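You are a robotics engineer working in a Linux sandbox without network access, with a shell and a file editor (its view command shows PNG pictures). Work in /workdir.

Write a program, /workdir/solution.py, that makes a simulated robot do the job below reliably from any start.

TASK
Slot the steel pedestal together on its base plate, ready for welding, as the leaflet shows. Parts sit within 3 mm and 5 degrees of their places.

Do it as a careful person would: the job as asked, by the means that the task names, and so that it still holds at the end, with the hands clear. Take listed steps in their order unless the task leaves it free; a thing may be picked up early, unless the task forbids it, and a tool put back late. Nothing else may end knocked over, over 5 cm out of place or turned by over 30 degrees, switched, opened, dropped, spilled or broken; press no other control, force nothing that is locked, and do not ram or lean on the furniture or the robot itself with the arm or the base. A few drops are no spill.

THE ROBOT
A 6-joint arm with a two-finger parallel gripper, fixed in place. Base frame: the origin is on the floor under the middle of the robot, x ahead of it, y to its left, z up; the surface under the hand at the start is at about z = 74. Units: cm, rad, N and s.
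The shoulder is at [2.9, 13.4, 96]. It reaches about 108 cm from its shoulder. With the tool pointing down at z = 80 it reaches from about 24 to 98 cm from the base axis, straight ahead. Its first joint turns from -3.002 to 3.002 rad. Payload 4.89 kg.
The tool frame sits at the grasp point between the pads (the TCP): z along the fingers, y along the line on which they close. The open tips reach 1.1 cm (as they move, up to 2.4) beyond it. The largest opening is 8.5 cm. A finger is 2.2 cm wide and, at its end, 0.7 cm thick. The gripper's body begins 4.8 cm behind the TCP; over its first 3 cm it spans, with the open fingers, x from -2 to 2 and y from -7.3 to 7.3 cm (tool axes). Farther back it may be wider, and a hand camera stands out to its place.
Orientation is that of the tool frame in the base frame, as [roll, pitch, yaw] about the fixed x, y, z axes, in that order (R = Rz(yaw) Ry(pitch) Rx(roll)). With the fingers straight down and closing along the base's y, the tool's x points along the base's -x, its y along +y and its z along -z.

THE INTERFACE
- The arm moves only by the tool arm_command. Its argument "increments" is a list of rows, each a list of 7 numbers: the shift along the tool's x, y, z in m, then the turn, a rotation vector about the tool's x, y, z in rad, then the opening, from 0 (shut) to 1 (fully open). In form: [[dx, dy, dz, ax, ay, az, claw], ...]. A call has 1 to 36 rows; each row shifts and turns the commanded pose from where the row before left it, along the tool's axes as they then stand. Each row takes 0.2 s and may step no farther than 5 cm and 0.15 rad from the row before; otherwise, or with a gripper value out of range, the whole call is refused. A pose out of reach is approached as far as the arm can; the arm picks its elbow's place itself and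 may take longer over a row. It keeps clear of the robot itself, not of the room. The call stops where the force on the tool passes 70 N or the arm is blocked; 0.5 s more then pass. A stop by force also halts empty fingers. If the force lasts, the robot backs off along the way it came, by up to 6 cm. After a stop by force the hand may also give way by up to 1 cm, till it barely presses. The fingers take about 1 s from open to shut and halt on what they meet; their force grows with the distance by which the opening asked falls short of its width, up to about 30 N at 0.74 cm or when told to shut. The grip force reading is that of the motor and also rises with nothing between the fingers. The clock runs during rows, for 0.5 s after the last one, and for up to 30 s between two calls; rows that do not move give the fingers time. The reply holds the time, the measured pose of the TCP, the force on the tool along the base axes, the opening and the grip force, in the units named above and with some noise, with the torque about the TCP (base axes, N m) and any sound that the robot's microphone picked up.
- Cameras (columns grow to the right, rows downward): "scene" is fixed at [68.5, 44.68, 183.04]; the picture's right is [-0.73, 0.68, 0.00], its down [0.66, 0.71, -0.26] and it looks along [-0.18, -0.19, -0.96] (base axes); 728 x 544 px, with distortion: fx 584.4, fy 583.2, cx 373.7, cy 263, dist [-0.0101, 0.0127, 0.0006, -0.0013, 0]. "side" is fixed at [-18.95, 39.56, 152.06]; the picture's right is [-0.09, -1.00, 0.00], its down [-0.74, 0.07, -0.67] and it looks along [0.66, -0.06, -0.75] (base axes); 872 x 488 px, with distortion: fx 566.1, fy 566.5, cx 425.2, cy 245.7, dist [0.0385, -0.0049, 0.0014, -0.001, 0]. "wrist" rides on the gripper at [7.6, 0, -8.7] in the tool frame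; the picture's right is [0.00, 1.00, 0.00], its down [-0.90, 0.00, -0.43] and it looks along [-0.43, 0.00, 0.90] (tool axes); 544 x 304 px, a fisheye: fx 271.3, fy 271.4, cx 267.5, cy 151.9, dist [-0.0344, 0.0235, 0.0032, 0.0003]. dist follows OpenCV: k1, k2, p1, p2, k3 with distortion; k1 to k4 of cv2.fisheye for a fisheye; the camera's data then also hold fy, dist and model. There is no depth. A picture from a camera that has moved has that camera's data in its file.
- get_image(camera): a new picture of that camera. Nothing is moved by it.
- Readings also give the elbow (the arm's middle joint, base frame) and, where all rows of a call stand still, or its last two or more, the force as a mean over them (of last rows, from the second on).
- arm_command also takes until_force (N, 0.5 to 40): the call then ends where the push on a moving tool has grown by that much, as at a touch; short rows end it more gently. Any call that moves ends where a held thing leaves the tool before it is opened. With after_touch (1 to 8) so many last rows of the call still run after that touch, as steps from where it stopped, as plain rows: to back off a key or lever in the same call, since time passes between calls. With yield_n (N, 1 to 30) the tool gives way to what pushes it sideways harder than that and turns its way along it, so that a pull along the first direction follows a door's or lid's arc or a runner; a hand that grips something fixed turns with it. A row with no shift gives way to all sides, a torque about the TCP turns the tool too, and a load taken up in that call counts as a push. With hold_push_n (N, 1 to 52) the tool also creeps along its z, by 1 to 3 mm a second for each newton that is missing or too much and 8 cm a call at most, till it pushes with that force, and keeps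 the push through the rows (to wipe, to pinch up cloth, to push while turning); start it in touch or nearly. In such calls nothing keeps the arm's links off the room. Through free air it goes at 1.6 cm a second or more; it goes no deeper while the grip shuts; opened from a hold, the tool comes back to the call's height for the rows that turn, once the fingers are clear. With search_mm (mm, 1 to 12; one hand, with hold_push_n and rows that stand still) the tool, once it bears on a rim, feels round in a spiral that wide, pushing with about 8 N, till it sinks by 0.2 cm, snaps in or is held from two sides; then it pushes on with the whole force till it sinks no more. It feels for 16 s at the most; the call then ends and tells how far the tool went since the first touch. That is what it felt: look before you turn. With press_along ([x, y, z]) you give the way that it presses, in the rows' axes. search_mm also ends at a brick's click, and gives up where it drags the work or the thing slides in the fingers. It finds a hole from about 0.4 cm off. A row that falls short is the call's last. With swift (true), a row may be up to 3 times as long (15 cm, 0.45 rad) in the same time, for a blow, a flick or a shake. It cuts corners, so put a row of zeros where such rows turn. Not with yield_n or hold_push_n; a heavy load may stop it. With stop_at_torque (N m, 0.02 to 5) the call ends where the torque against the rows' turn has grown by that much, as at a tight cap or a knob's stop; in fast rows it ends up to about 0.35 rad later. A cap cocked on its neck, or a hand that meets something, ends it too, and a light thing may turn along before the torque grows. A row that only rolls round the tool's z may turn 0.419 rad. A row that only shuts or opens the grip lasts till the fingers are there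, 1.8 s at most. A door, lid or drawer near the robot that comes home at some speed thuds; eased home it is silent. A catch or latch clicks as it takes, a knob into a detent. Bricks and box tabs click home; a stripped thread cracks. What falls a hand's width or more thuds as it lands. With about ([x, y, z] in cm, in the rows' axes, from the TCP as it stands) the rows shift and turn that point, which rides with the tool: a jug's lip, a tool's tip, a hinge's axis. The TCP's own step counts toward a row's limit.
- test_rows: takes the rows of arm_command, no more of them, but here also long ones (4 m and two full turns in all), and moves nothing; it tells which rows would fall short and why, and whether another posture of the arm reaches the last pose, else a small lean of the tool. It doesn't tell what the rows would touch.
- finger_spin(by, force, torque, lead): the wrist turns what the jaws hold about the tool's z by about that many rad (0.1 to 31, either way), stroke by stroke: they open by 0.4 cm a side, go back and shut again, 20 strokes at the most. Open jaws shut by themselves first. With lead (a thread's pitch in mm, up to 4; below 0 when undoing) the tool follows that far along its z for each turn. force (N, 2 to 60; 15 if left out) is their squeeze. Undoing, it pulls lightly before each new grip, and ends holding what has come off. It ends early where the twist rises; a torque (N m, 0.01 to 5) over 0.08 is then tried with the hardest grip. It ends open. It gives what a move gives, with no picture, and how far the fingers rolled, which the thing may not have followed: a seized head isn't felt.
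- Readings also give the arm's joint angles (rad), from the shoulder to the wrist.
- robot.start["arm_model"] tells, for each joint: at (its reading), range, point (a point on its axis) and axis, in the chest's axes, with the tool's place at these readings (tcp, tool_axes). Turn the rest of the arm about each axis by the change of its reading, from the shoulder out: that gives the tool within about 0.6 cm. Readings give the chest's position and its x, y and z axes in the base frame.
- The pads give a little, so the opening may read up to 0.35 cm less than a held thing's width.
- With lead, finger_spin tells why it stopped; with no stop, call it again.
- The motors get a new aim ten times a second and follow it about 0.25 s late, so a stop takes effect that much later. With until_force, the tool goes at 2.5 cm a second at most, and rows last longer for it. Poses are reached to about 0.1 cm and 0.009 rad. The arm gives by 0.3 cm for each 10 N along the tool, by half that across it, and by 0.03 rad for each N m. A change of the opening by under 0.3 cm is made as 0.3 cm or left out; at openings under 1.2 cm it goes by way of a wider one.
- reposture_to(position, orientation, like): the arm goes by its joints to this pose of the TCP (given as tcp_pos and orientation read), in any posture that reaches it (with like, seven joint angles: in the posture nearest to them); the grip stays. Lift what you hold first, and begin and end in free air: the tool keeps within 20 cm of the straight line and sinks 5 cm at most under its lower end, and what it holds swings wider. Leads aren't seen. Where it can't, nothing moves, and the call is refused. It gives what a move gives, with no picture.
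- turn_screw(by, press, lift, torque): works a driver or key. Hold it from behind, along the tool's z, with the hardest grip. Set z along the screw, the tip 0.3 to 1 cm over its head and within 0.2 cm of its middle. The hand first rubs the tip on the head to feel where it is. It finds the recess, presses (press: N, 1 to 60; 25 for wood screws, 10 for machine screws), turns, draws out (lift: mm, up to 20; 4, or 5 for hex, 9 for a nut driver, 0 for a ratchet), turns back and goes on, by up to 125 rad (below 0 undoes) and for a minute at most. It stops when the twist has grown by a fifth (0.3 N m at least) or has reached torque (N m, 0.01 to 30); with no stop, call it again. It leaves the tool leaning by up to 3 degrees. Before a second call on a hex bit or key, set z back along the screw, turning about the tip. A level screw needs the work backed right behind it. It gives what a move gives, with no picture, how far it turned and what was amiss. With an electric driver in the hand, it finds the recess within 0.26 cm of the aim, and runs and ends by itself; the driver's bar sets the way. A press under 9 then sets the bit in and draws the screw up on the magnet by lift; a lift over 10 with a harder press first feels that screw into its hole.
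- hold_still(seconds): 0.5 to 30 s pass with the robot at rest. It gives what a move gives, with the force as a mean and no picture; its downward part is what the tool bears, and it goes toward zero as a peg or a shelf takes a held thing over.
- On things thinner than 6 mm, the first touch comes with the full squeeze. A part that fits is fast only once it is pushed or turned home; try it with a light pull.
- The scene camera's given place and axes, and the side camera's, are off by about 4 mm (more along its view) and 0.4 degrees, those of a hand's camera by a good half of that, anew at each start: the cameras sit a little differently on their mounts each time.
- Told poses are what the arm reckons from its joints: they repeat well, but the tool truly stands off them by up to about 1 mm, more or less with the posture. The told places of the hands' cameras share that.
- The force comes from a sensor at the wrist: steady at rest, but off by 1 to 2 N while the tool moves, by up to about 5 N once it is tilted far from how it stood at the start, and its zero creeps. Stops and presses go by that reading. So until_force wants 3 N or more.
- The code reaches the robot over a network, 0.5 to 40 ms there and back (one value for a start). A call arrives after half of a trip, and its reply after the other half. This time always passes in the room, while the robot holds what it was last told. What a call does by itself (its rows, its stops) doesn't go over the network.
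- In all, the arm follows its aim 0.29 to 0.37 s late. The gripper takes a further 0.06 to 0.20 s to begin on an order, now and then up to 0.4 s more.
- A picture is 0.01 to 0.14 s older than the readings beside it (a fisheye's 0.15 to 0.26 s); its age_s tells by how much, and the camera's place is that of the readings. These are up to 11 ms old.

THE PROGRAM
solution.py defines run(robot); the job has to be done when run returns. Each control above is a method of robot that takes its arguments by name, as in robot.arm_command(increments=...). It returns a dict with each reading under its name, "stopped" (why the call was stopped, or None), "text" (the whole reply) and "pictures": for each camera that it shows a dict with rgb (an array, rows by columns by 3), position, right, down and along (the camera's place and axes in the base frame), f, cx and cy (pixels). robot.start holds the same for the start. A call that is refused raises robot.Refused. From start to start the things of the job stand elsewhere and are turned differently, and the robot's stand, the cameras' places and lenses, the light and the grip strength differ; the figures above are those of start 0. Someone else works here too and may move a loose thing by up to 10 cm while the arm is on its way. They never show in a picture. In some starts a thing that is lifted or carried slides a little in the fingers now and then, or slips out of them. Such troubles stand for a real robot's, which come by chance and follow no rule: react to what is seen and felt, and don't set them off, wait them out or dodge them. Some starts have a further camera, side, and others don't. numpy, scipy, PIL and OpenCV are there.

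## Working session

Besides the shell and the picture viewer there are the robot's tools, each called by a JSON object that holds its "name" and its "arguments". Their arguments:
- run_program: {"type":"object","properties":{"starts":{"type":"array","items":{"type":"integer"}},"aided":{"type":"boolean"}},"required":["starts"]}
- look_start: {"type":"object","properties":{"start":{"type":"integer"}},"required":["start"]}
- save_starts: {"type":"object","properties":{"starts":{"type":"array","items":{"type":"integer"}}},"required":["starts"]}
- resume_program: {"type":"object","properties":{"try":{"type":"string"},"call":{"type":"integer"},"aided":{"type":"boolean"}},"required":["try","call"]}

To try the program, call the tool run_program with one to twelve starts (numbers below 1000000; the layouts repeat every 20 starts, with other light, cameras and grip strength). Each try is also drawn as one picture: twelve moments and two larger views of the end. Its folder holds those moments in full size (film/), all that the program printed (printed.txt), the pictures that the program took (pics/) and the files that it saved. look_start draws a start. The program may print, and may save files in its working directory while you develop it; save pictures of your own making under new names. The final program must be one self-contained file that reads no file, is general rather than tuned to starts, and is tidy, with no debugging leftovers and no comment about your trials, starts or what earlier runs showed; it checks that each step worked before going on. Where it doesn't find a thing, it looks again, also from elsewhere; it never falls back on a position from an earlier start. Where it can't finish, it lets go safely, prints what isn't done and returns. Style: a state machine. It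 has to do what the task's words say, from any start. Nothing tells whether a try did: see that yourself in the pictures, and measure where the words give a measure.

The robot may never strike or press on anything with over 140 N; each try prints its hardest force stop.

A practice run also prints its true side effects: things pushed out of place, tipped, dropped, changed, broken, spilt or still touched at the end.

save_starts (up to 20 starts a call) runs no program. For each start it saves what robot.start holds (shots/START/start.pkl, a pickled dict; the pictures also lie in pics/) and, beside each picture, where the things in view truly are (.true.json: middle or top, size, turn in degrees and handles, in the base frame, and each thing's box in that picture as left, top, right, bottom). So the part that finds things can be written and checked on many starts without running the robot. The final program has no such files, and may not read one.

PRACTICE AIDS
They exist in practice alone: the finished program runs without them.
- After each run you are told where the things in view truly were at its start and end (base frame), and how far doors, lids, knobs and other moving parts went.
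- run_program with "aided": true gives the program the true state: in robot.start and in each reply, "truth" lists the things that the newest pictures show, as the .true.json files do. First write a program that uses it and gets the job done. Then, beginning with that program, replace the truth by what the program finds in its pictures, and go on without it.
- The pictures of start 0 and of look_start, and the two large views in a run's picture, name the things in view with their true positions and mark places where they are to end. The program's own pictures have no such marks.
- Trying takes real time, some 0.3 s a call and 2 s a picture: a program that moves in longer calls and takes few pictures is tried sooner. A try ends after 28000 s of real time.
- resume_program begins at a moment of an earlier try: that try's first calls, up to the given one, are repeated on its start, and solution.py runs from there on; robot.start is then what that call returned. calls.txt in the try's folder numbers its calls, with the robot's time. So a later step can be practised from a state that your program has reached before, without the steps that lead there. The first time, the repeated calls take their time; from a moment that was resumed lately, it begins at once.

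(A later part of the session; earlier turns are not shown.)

View /workdir/v/a.png

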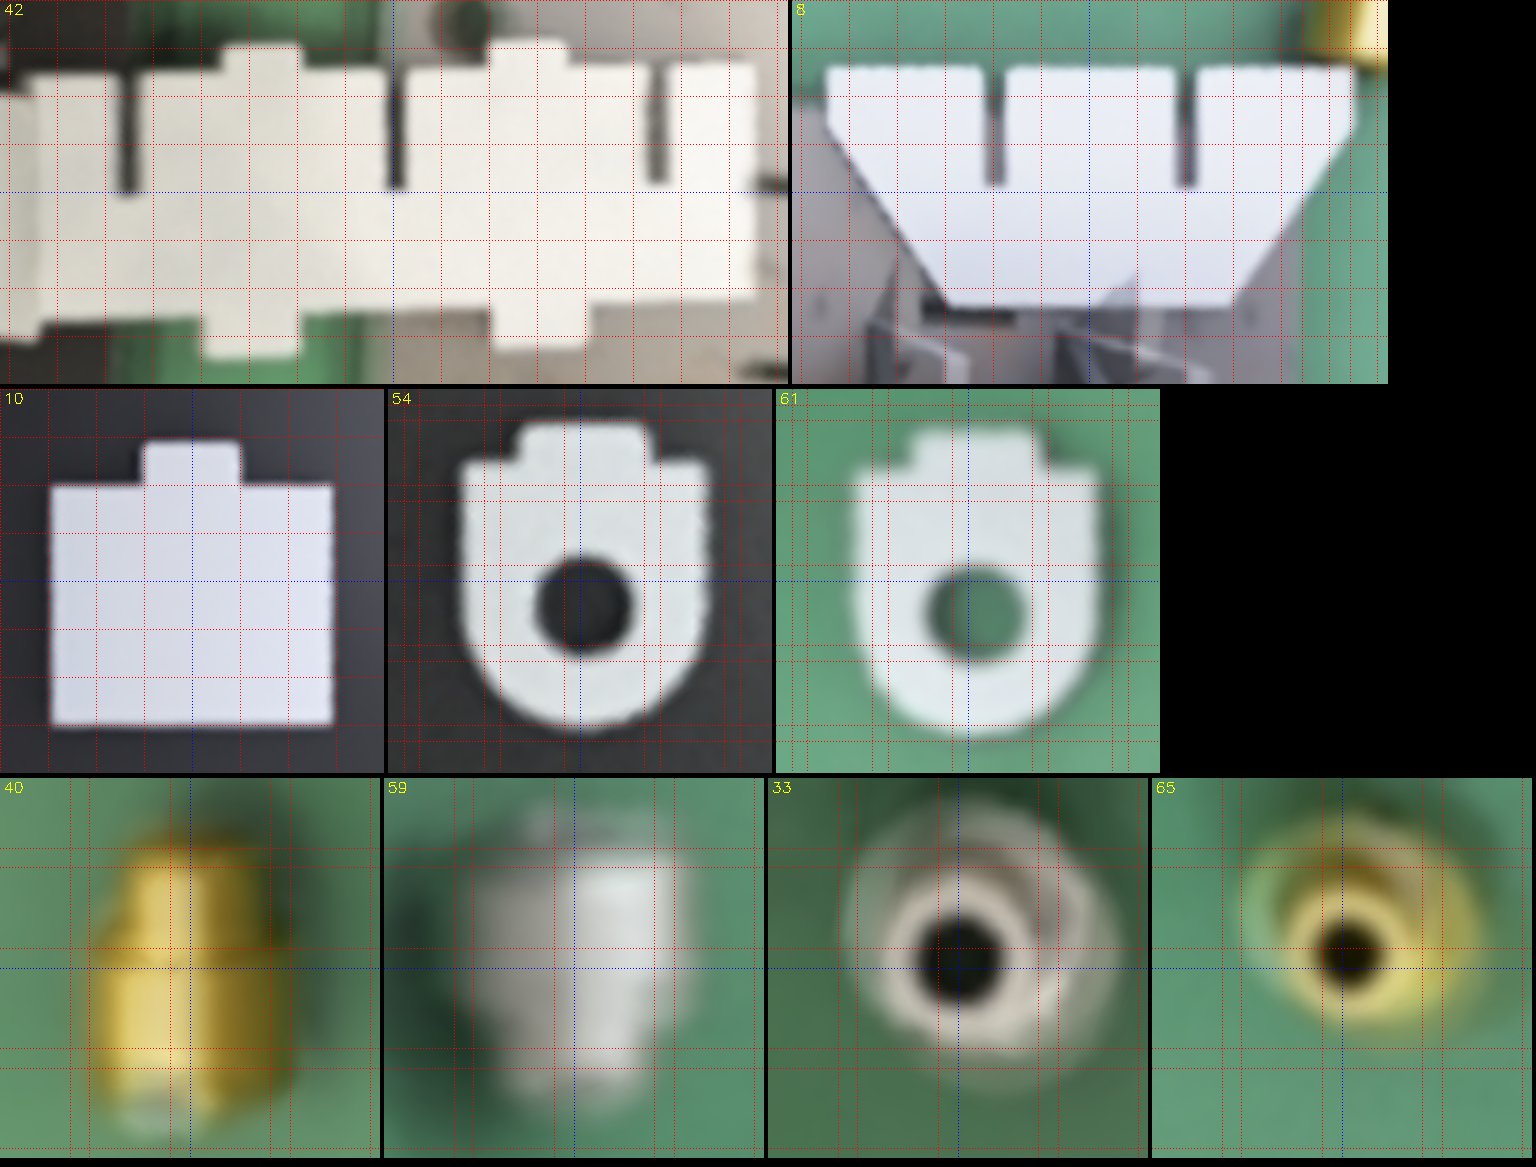

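```bash
cd /workdir && ls && wc -l src/* && cat build.sh && cat src/p1_base.py src/p2_find.py
```

```text
build.sh
cam.py
cw.py
edge.py
exp7.py
fit1.py
fit2.py
fit3.py
fit4.py
fit5.py
he7.npy
ins.py
lg.py
mont.py
off.py
pics
q1.py
q2.py
q3.py
runs
shots
solution.py
src
src_v1
start0
sum.py
t1.py
t2.py
truth.py
v
xbase.py
   67 src/dev.py
   48 src/drop_data.py
  212 src/p1_base.py
   86 src/p2_find.py
  130 src/p3_parts.py
  132 src/p4_arm.py
  396 src/p5_job.py
 1071 total
#!/bin/bash
# build.sh dev | final
cd /workdir; cat src/p[1-9]_*.py > solution.py
if [ "$1" != final ]; then
  echo '_STATES = "survey calibrate choose scan approach grasp carry insert release inspect recover finish".split() + '"$(cat src/extra_states 2>/dev/null || echo '[]')" >> solution.py
  cat src/dev.py >> solution.py
fi
python3 -c "import ast;ast.parse(open('solution.py').read())" && wc -l solution.py
"""Slots the steel pedestal together on its base plate, in the leaflet's order.

Lengths are in cm. Poses are 4 x 4 matrices in the work frame: its origin lies on the bench under
the middle of the base plate, x runs along the plate, y away from the robot and z up. A part's own
frame sits in the middle of its top face, with x along its length.
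"""
import copy
from dataclasses import dataclass, field

import cv2
import numpy as np
from numpy.linalg import inv, norm
from scipy.ndimage import map_coordinates, maximum_filter
from scipy.spatial.transform import Rotation

QUARTER = np.pi / 2


# ---------------------------------------------------------------- poses

def pose_of(x=0.0, y=0.0, z=0.0, yaw=0.0, pitch=0.0, roll=0.0):
    pose = np.eye(4)
    pose[:3, :3] = Rotation.from_euler("xyz", [roll, pitch, yaw]).as_matrix()
    pose[:3, 3] = x, y, z
    return pose


def hand_at(x, y, z, heading, lean=0.0):
    """Fingers down, the camera looking toward heading, the tips leaning that way by lean."""
    return pose_of(x, y, z, heading, np.pi - lean)


def shifted(pose, x=0.0, y=0.0, z=0.0):
    return pose_of(x, y, z) @ pose


def at_height(pose, z):
    return shifted(pose, z=z - pose[2, 3])


def carried(pose, points):
    return np.asarray(points, float) @ pose[:3, :3].T + pose[:3, 3]


def turn_between(a, b):
    return Rotation.from_matrix(a[:3, :3].T @ b[:3, :3]).as_rotvec()


def poses_between(a, b, step, turn=0.14, count=1):
    """Evenly spaced poses from just after a up to b."""
    shift, spin = b[:3, 3] - a[:3, 3], turn_between(a, b)
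    count = int(max(count, np.ceil(norm(shift) / step), np.ceil(norm(spin) / turn)))
    poses = []
    for share in np.arange(1, count + 1) / count:
        pose = shifted(a, *shift * share)
        pose[:3, :3] = a[:3, :3] @ Rotation.from_rotvec(spin * share).as_matrix()
        poses.append(pose)
    return poses


def grid(xs, ys, z):
    x, y = np.meshgrid(xs, ys)
    return np.stack([x, y, np.full(x.shape, z)], -1)


# ---------------------------------------------------------------- pictures

def red(rgb):
    return rgb[..., 0]


def blue(rgb):
    return rgb[..., 2]


def grey(rgb):
    return rgb.mean(-1)


def steel(rgb):
    """High on bare metal, low on the green bench and in dark openings."""
    return rgb[..., 0] - 0.4 * rgb[..., 1]


def bench(rgb):
    """1 on the green bench, 0 on anything else."""
    excess = (rgb[..., 1] - np.maximum(rgb[..., 0], rgb[..., 2])) / (rgb[..., 1] + 20)
    return np.clip((excess - 0.04) / 0.08, 0, 1)


def paper(rgb):
    """1 on what is light and has little colour, 0 on anything else."""
    level = rgb.min(-1) / np.percentile(grey(rgb), 90)
    return np.clip((level - 0.4) / 0.2, 0, 1) * (1 - bench(rgb))


class Picture:
    """A picture with its camera's lens and pose."""

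    def __init__(self, data):
        self.rgb = np.asarray(data["rgb"], np.float32)
        self.focal = np.array([data["f"], data.get("fy", data["f"])])
        self.centre = np.array([data["cx"], data["cy"]])
        self.lens = np.array(data.get("dist", np.zeros(5)), float)
        self.fisheye = data.get("model") == "fisheye"
        self.pose = pose_of(*data["position"])
        axes = np.array([data["right"], data["down"], data["along"]]).T
        self.pose[:3, :3] = Rotation.from_matrix(axes).as_matrix()

    def posed(self, pose):
        other = copy.copy(self)
        other.pose = pose
        return other

    def project(self, points):
        q = (np.asarray(points, float) - self.pose[:3, 3]) @ self.pose[:3, :3]
        k = self.lens
        if self.fisheye:
            side = norm(q[..., :2], axis=-1) + 1e-9
            angle = np.minimum(np.arctan2(side, q[..., 2]), 1.5)
            bent = angle * np.polyval([*k[::-1], 1], angle ** 2)
            flat = q[..., :2] * (bent / side)[..., None]
        else:
            x, y = (np.clip(q[..., i] / np.maximum(q[..., 2], 1e-3), -1.3, 1.3) for i in (0, 1))
            r = x * x + y * y
            gain = 1 + r * (k[0] + r * (k[1] + r * k[4]))
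            flat = np.stack([x * gain + 2 * k[2] * x * y + k[3] * (r + 2 * x * x),
                             y * gain + 2 * k[3] * x * y + k[2] * (r + 2 * y * y)], -1)
        return flat * self.focal + self.centre

    def sample(self, image, points, outside=np.nan):
        """The image's values at a two-dimensional array of points."""
        pixels = self.project(points).astype(np.float32)
        return cv2.remap(image.astype(np.float32), pixels, None, cv2.INTER_LINEAR,
                         borderValue=(outside,) * 3)


# ---------------------------------------------------------------- edge models
# An outline is an array of rows: a point, the edge's direction there, and the way off the face.

def line(a, b, count, outward):
    a, b = np.array(a, float), np.array(b, float)
    shares = (np.arange(count)[:, None] + 0.7) / (count + 0.4)
    return np.c_[a + (b - a) * shares, np.tile([*(b - a) / norm(b - a), *outward], (count, 1))]


def rectangle(x, y, length, width, counts, side=1, z=0.0):
    a, b = length / 2, width / 2
    return np.vstack(
        [line((x - a, y + s * b, z), (x + a, y + s * b, z), counts[0], (0, s * side, 0)) for s in (-1, 1)]
        + [line((x + s * a, y - b, z), (x + s * a, y + b, z), counts[1], (s * side, 0, 0)) for s in (-1, 1)])


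def circle(x, y, radius, count, side=1):
    angles = np.arange(count) * 2 * np.pi / count
    c, s, o = np.cos(angles), np.sin(angles), np.zeros(count)
    return np.c_[x + radius * c, y + radius * s, o, -s, c, o, side * c, side * s, o]


def placed(pose, outline):
    turn = pose[:3, :3].T
    return np.c_[carried(pose, outline[:, :3]), outline[:, 3:6] @ turn, outline[:, 6:] @ turn]


def edge_frames(picture, outline):
    """Where the outline's points fall in the picture, and the unit normals off the face there."""
    points = outline[:, :3]
    pixels = picture.project(points)
    along = picture.project(points + 0.01 * outline[:, 3:6]) - pixels
    outward = picture.project(points + 0.01 * outline[:, 6:]) - pixels
    normals = along[:, ::-1] * [-1, 1] / (norm(along, axis=1, keepdims=True) + 1e-12)
    return pixels, normals * np.sign((normals * outward).sum(1, keepdims=True))


def find_edges(picture, outline, channel, reach, either_way=False, least=4.0):
    """Looks up to reach pixels across each model point for a step down off the face."""
    image = cv2.GaussianBlur(channel(picture.rgb), (0, 0), max(0.5, reach / 5))
    pixels, normals = edge_frames(picture, outline)
    offsets = np.arange(-reach - 1, reach + 1.01, 0.25)
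    spots = pixels[:, None] + normals[:, None] * offsets[None, :, None]
    profile = map_coordinates(image, [spots[..., 1], spots[..., 0]], order=3, mode="nearest")
    steps, offsets = profile[:, :-4] - profile[:, 4:], offsets[2:-2]
    steps = abs(steps) if either_way else steps
    peaks = steps * (steps == maximum_filter(steps, (1, 3))) * np.exp(-0.5 * (offsets / reach) ** 2)
    rows, best = np.arange(len(steps)), peaks[:, 1:-1].argmax(1) + 1
    before, peak, after = (steps[rows, best + i] for i in (-1, 0, 1))
    offset = offsets[best] + 0.125 * np.clip((before - after) / (before - 2 * peak + after - 1e-9), -2, 2)
    inside = ((pixels > 3) & (pixels < np.array(image.shape[::-1]) - 4)).all(1)
    found = inside & (peaks[rows, best] > 0) & (peak > least / max(1, reach / 4))
    return pixels + normals * offset[:, None], normals, found, inside


def fit_edges(views, guess, spread, channel, reaches, either_way=False):
    """Fits numbers to pictures: views(numbers) pairs each picture with the outline it should show.

    Gives the numbers and the share of the outline's points in view that lie on an edge.
    """
    guess, spread = np.array(guess, float), np.array(spread, float)
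    numbers = guess.copy()
    for reach in reaches:
        edges = [find_edges(picture, outline, channel, reach, either_way) for picture, outline in views(numbers)]

        def misses(trial):
            return np.concatenate([((picture.project(outline[:, :3]) - spots) * normals).sum(1)[found]
                                   for (picture, outline), (spots, normals, found, _) in zip(views(trial), edges)])

        for _ in range(4):
            miss = misses(numbers)
            slopes = np.stack([(misses(numbers + step) - miss) / 1e-5 for step in np.eye(len(guess)) * 1e-5], 1)
            weighted = slopes.T / (1 + (miss / max(0.3, reach / 4)) ** 2)
            numbers -= np.linalg.solve(weighted @ slopes + np.diag(spread ** -2), weighted @ miss + (numbers - guess) / spread ** 2)
    return numbers, (abs(misses(numbers)) < 1).sum() / max(1, sum(inside.sum() for *_, inside in edges))


# ---------------------------------------------------------------- the things on the bench

BENCH_HEIGHT = 74.0
BASE_TOP, RACK_TOP = 1.0, 1.4
BASE = (0.0, 0.0, 24.0, 14.0)
RACKS = ((-28.0, -3.0, 21.0, 25.0), (29.5, -3.0, 24.0, 25.0))
RING_HOLES = [(x, y) for x in (34.0, 39.0) for y in (-3.5, 2.0, 7.0)]
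CORNERS = ((-10.3, 5.2), (10.3, 5.2), (-10.3, -5.2), (10.3, -5.2))
BASE_RIM = rectangle(*BASE, (24, 16))
BASE_OUTLINE = np.vstack(
    [BASE_RIM]
    + [rectangle(x, y, 2.03, 0.44, (6, 2), -1) for x in (-3, 3) for y in (-2, 2)]
    + [rectangle(x, 0, 0.44, 2.03, (2, 6), -1) for x in (-7.77, 7.77)]
    + [circle(x, y, 0.72, 16, -1) for x, y in CORNERS])
LEAFLET_WIDTH, LEAFLET_HEIGHT, LEAFLET_LEAN, LEAFLET_FOOT = 42.0, 30.5, np.radians(30), 17.0
RING_TOP = 2.45


def find_fixture(pictures):
    """The pose of the base plate and its two racks as gaps in the bench's green, and a score."""
    cell = 0.5
    xs, ys = np.arange(-70, 160, cell), np.arange(-140, 140, cell)
    ground = grid(xs, ys, BASE_TOP)
    green = np.max([picture.sample(bench(picture.rgb), ground, 0) for picture in pictures], 0)
    span = np.arange(-48, 48.1, cell)
    points = grid(span, span, 0)
    best = (-1, None)
    for yaw in np.radians(np.arange(0, 360, 1.5)):
        local = carried(pose_of(yaw=-yaw), points)
        outside = np.min([np.maximum(abs(local[..., 0] - x) - length / 2, abs(local[..., 1] - y) - width / 2)
                          for x, y, length, width in (BASE, *RACKS)], 0)
        margin, face = (outside > 0) & (outside < 2.5), (outside < 0) & (outside > -4)
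        scores = cv2.filter2D(green, -1, margin / margin.sum() - face / face.sum(), borderType=cv2.BORDER_CONSTANT)
        row, column = np.unravel_index(scores.argmax(), scores.shape)
        if scores[row, column] > best[0]:
            best = (scores[row, column], pose_of(xs[column], ys[row], 0, yaw))
    return best[1], best[0]


def leaflet_border(inset):
    """Points round the leaflet's sheet, that far inside its edge, from the middle of its foot."""
    half = LEAFLET_WIDTH / 2 - inset
    flat = ([(x, y) for x in np.linspace(-19, 19, 12) for y in (inset, LEAFLET_HEIGHT - inset)]
            + [(x, y) for x in (-half, half) for y in np.linspace(2, LEAFLET_HEIGHT - 2, 10)])
    return np.array([(x, y * np.sin(LEAFLET_LEAN), y * np.cos(LEAFLET_LEAN)) for x, y in flat])


def find_leaflet(pictures):
    """The pose of the standing leaflet, from its light outline in the pictures, and a score."""
    images = [cv2.GaussianBlur(paper(picture.rgb) - 0.5 * bench(picture.rgb), (0, 0), 1.5) for picture in pictures]

    def search(xs, ys, yaws, inset):
        feet = grid(xs, ys, 0).reshape(-1, 1, 3)
        best = (-np.inf,)
        for yaw in yaws:
            inner, outer = (feet + carried(pose_of(yaw=yaw), leaflet_border(s * inset)) for s in (1, -1))
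            scores = sum(np.nan_to_num(picture.sample(image, inner) - picture.sample(image, outer)).mean(1)
                         for picture, image in zip(pictures, images))
            best = max(best, (scores.max() / len(pictures), *feet[scores.argmax(), 0, :2], yaw))
        return best

    score, x, y, yaw = search(np.arange(-50, 51, 2.0), np.arange(0, 41, 2.0), np.radians(np.arange(-60, 61, 4)), 2.0)
    near = np.arange(-3, 3.1, 0.4)
    score, x, y, yaw = search(x + near, y + near, yaw + np.radians(np.arange(-5, 5.1, 1)), 0.8)
    return pose_of(x, y, 0, yaw), score


def find_rings(picture, xs, ys, z=RING_TOP):
    """Light ring faces with a dark hole at that height: (score, x, y, how yellow), best first."""
    cell = 0.12
    ground = grid(np.arange(*xs, cell), np.arange(*ys, cell), z)
    flat = cv2.GaussianBlur(picture.sample(np.log(red(picture.rgb) + 15), ground), (0, 0), 0.8)

    def beside(radius, angle):
        return np.roll(flat, np.rint(np.array([np.sin(angle), np.cos(angle)]) * radius / cell).astype(int), (0, 1))

    contrasts = [beside(0.75, angle) - np.maximum(flat, beside(1.6, angle)) for angle in np.arange(12) * np.pi / 6]
    scores = np.nan_to_num(np.sort(contrasts, 0)[:6].mean(0) + 0 * np.sum(contrasts, 0))
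    rings = []
    for row, column in np.argwhere((scores > 0.04) & (scores == maximum_filter(scores, 15))):
        x, y, _ = ground[row, column]
        r, _, b = picture.sample(picture.rgb, circle(x, y, 0.75, 12)[None, :, :3] + [0, 0, z])[0].mean(0)
        rings.append((scores[row, column], x, y, (r - b) / (r + 10)))
    return sorted(rings, reverse=True)
```

```bash
cd /workdir && cat src/p3_parts.py src/p4_arm.py
```

```text
# ---------------------------------------------------------------- the parts

@dataclass(eq=False)
class Kind:
    name: str
    size: tuple            # length, width and height
    grip: tuple            # where the TCP goes: along the part and over its top face
    entry: float           # how far over its seat it may first touch
    outline: np.ndarray    # the edges of its top face
    seats: list
    stores: list = field(default_factory=list)
    round: bool = False


def ring_outline(radius, bore):
    return np.vstack([circle(0, 0, radius, 24), circle(0, 0, bore, 12, -1)])


WEB = Kind("long web", (15.0, 0.4, 5.9), (0, -0.8), 0.9,
           np.vstack([rectangle(s * (a + b) / 2, 0, b - a, 0.4, (5, 2), z=z) for s in (-1, 1)
                      for a, b, z in ((0.25, 1.95, 0), (1.95, 3.55, 0.5), (3.55, 5.25, 0), (5.75, 7.5, 0))]),
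           [pose_of(0, y, 6.0) for y in (2, -2)], [pose_of(-28, y, 6.4) for y in (2, 7)])
RIB = Kind("cross rib", (11.0, 0.4, 5.0), (0, -0.8), 5.0, rectangle(0, 0, 5.8, 0.4, (16, 2)),
           [pose_of(x, 0, 6.0, QUARTER) for x in (0, -5.5, 5.5)], [pose_of(24.5, y, 5.4) for y in (-3, 2, 7)])
END_PLATE = Kind("end plate", (5.8, 0.4, 5.9), (0, -0.8), 5.1, rectangle(0, 0, 5.8, 0.4, (16, 2)),
                 [pose_of(x, 0, 6.0, QUARTER) for x in (7.77, -7.77)], [pose_of(x, -5, 6.4) for x in (-23, -33)])
TOP_PLATE = Kind("top plate", (17.0, 5.6, 0.5), (1.6, 0.9), 0.5,
                 np.vstack([rectangle(0, 0, 17, 5.6, (24, 8))]
                           + [rectangle(x, y, 1.63, 0.43, (6, 2), -1) for x in (-2.75, 2.75) for y in (-2, 2)]
                           + [rectangle(x, 0, 0.43, 1.64, (2, 6), -1) for x in (-7, 7)]
                           + [circle(x, 0, 0.87, 16, -1) for x in (-2.75, 2.75)]),
                 [pose_of(0, 0, 6.5)], [pose_of(29.5, -11, 2.9)])
BUSH = Kind("wide bush", (2.5, 2.5, 2.5), (0, 0.85), 0.9, ring_outline(1.25, 0.48),
            [pose_of(x, 0, 8.1) for x in (-2.75, 2.75)], round=True)
LUG = Kind("lifting lug", (3.0, 0.4, 3.8), (0, -0.6), 0.5, rectangle(0, 0, 1.0, 0.4, (6, 2)),
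           [pose_of(x, 0, 9.8, QUARTER) for x in (7, -7)], [pose_of(x, -11.5, 4.7) for x in (-24, -32)])
BOSS = Kind("corner boss", (2.0, 2.0, 2.5), (0, 1.0), 0.9, ring_outline(1.0, 0.4),
            [pose_of(x, y, 2.6) for x, y in CORNERS], round=True)
ORDER = (WEB, RIB, END_PLATE, TOP_PLATE, BUSH, LUG, BOSS)


@dataclass(eq=False)
class Part:
    kind: Kind
    pose: np.ndarray

    @property
    def box(self):
        return self.pose @ pose_of(z=-self.kind.size[2] / 2), np.array(self.kind.size) / 2


def measure_ring(pictures, x, y, z):
    """The ring whose top face is near that point, or None."""
    def views(numbers):
        outline = placed(pose_of(*numbers[:3]), ring_outline(numbers[3], 0.39 * numbers[3]))
        return [(picture, outline) for picture in pictures]

    depth = 0.001 if len(pictures) == 1 else 0.3
    numbers, share = max((fit_edges(views, (x, y, z, kind.size[0] / 2), (1, 1, depth, 0.3), red, (3, 2, 1.5))
                          for kind in (BUSH, BOSS)), key=lambda fit: fit[1])
    kind = min((BUSH, BOSS), key=lambda kind: abs(kind.size[0] / 2 - numbers[3]))
    if share < 0.55 or abs(kind.size[0] / 2 - numbers[3]) > 0.12:
        return None
    return Part(kind, pose_of(*numbers[:3]))


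def measure_part(pictures, part, spread, channel, reaches, either_way=False):
    """The part's pose fitted from its expected one, and the share of its outline that was seen."""
    def views(numbers):
        outline = placed(part.pose @ pose_of(*numbers), part.kind.outline)
        return [(picture, outline) for picture in pictures]

    numbers, share = fit_edges(views, np.zeros(6), np.maximum(spread, 1e-5), channel, reaches, either_way)
    return part.pose @ pose_of(*numbers), share


# ---------------------------------------------------------------- room for the hand

def hand_spheres(opening):
    """Balls (x, y, z, radius) in the tool frame that cover the hand."""
    half = opening / 2
    finger = ([(x, half + 0.4, z, 0.45) for x in (-0.7, 0, 0.7) for z in (1.8, 1.0)]
              + [(x, half + 0.75, z, 0.8) for x in (-0.4, 0.4) for z in (0.0, -1.2)]
              + [(x, half + 1.7, -3.0, 1.5) for x in (-0.5, 0.5)]
              + [(0, y, z, 2.1) for y in (1.5, 3.4, 5.2) for z in (-6.5, -8.5)])
    body = ([(0, 0, z, 4.5) for z in (-10, -14, -18)]
            + [(0, 0, -24, 7.0), (8.2, 0, -10, 2.3), (5, 0, -12, 2.2), (-4.8, 0, -11.5, 3.0)])
    return np.array(finger + [(x, -y, z, radius) for x, y, z, radius in finger] + body)


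def load_spheres(kind, held):
    """Balls in the tool frame that cover a held part."""
    length, width, height = kind.size
    points = [(x, y, z) for x in np.linspace(-0.5, 0.5, int(length) + 1) * length
              for y in np.linspace(-0.5, 0.5, int(width) + 1) * width for z in (-height / 2, -height)]
    return np.c_[carried(held, points), np.full(len(points), 0.2)]


def clearance(poses, spheres, boxes):
    """The least gap between balls riding on any of these poses and boxes (pose, half sizes)."""
    centres = np.array([carried(pose, spheres[:, :3]) for pose in poses])
    return min((norm(np.maximum(abs(carried(inv(pose), centres)) - half, 0), axis=-1) - spheres[:, 3]).min()
               for pose, half in boxes)


def leaflet_boxes(leaflet):
    sheet = leaflet @ pose_of(roll=-LEAFLET_LEAN) @ pose_of(z=LEAFLET_HEIGHT / 2)
    foot = leaflet @ pose_of(0, LEAFLET_FOOT / 2)
    strut = leaflet @ pose_of(0, 12.5, 7)
    return [(sheet, np.array([LEAFLET_WIDTH, 0.6, LEAFLET_HEIGHT]) / 2),
            (foot, np.array([LEAFLET_WIDTH, LEAFLET_FOOT, 1.0]) / 2),
            (strut, np.array([LEAFLET_WIDTH, 9, 14]) / 2)]


FIXTURE_BOXES = [(pose_of(x, y), np.array([length / 2, width / 2, top]))
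                 for (x, y, length, width), top in zip((BASE, *RACKS), (BASE_TOP, RACK_TOP, RACK_TOP))]


def support_height(x, y):
    """The height of the fixture's plate at that place, or of the bench."""
    return max([0.0] + [half[2] for pose, half in FIXTURE_BOXES if (abs(pose[:2, 3] - (x, y)) < half[:2]).all()])


def ring_height(x, y):
    """The height of the top face of a ring that stands at that place."""
    if min(np.hypot(x - a, y - b) for a, b in RING_HOLES) < 0.9:
        return RACK_TOP + 1.6
    return support_height(x, y) + RING_TOP


# ---------------------------------------------------------------- the arm

FULL_OPENING, FINGER_REACH = 8.5, 2.37
WRIST_CAMERA, WRIST_VIEW = np.array([7.6, 0, -8.7]), np.array([-0.43, 0, 0.9])
HEADINGS = np.radians(np.arange(-10, 171, 10))


class Trouble(Exception):
    """A step did not go as planned."""


class Arm:
    """The robot's arm and cameras, spoken to in the work frame."""

    def __init__(self, robot):
        self.robot = robot
        self.reading = robot.start
        self.frame = pose_of(z=BENCH_HEIGHT)
        self.mount = np.eye(4)
        self.bias = np.zeros(3)
        self.sightings = []
        self.aim = self.pose
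        self.opening = min(self.width, FULL_OPENING)
        self.fixed_cameras = [name for name in robot.start["pictures"] if name != "wrist"]

    @property
    def told(self):
        return pose_of(*self.reading["tcp_pos"], *self.reading["orientation"][::-1])

    @property
    def pose(self):
        return inv(self.frame) @ shifted(self.told, *self.bias)

    @property
    def width(self):
        return self.reading["width"]

    def rebase(self, change):
        self.frame = self.frame @ change
        self.aim = inv(change) @ self.aim

    def reaches(self, pose):
        """Whether the wrist lies well inside the shell that the upper arm and forearm sweep."""
        x, y, z = carried(self.frame @ pose, (0, 0, -24.2))
        outward = np.sqrt(max((x - 6) ** 2 + y ** 2 - 13.4 ** 2, 0)) - 10
        return outward > 10 and np.hypot(outward, z - 96) < 78.5

    def picture(self, data):
        picture = Picture(data)
        return picture.posed(inv(self.frame) @ picture.pose)

    def look(self, camera="wrist"):
        data = self.robot.get_image(camera=camera)["pictures"][camera]
        picture = self.picture(data)
        if camera != "wrist":
            return picture
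        self.sightings.append((self.told, np.array(data["position"])))
        return picture.posed(picture.pose @ self.mount)

    def find_bias(self):
        """How far the TCP's readings lie, sideways, from where the wrist camera's places put it."""
        terms = np.vstack([np.c_[told[:2, :3], np.eye(2)] for told, _ in self.sightings] + [[0, 0, 1, 0, 0]])
        gaps = np.concatenate([eye[:2] - told[:2, 3] for told, eye in self.sightings] + [WRIST_CAMERA[2:]])
        self.bias[:2] = np.linalg.lstsq(terms, gaps, rcond=None)[0][3:]

    def send(self, rows, **options):
        """Runs rows of shifts and turns; gives why they were stopped, or None."""
        claw = float(np.clip(self.opening / FULL_OPENING, 0, 1))
        for first in range(0, len(rows), 36):
            self.reading = self.robot.arm_command(
                increments=[[*map(float, row), claw] for row in rows[first:first + 36]], **options)
            if self.reading["stopped"]:
                self.aim = self.pose
                return self.reading["stopped"]
        return None

    def rows_to(self, goals, step):
        rows = []
        for goal in goals:
            for pose in poses_between(self.aim, goal, step):
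                rows.append([*(inv(self.aim) @ pose)[:3, 3] / 100, *turn_between(self.aim, pose)])
                self.aim = pose
        return rows

    def move(self, *goals, step=4.0, still=0):
        """Goes through free air by way of these poses."""
        stopped = self.send(self.rows_to(goals, step) + [np.zeros(6)] * still)
        pose = self.pose
        gap = self.aim[:3, 3] - pose[:3, 3]
        if stopped or norm(gap) > 2.0:
            self.aim = pose
            raise Trouble(stopped or "the arm fell short of its aim")
        turn = Rotation.from_rotvec(np.clip(turn_between(pose, self.aim), -0.005, 0.005))
        self.aim = shifted(pose, *np.clip(gap, -0.07, 0.07))
        self.aim[:3, :3] = pose[:3, :3] @ turn.as_matrix()

    def feel(self, goal, force, step=0.25):
        """Goes slowly toward a pose; tells whether a touch stopped it."""
        stopped = self.send(self.rows_to([goal], step), until_force=force)
        if stopped and "left the tool" in stopped:
            raise Trouble(stopped)
        return bool(stopped)

    def settle(self, goal):
        """Corrects what the last move left between the hand and this pose."""
        for _ in range(3):
            turned = norm(turn_between(self.pose, goal)) > 0.006
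            if not turned and abs(self.pose[:2, 3] - goal[:2, 3]).max() < 0.045:
                break
            self.aim = self.pose if turned else shifted(self.aim, *(self.pose - self.aim)[:3, 3])
            self.move(goal, still=1)

    def grip(self, opening):
        self.opening = opening
        self.send([np.zeros(6)] * 3)

    def search(self, reach_mm):
        """Presses straight down and feels round for the opening."""
        down = [float(a) for a in -self.pose[2, :3]]
        self.send([np.zeros(6)] * 3, hold_push_n=10, search_mm=reach_mm, press_along=down)
        self.aim = self.pose

    def sweep(self, way, reach):
        """Bears lightly on a rim and slides to and fro along one way, till the part sinks."""
        start = self.pose
        for offset in np.r_[0:reach:0.08, reach:-reach - 0.01:-0.08]:
            self.send(self.rows_to([shifted(start, *(way * offset - (0, 0, 0.2)))], 0.25))
            if self.pose[2, 3] < start[2, 3] - 0.13:
                break
        self.send(self.rows_to([shifted(self.aim, *(self.pose - self.aim)[:3, 3])], 0.25))
```

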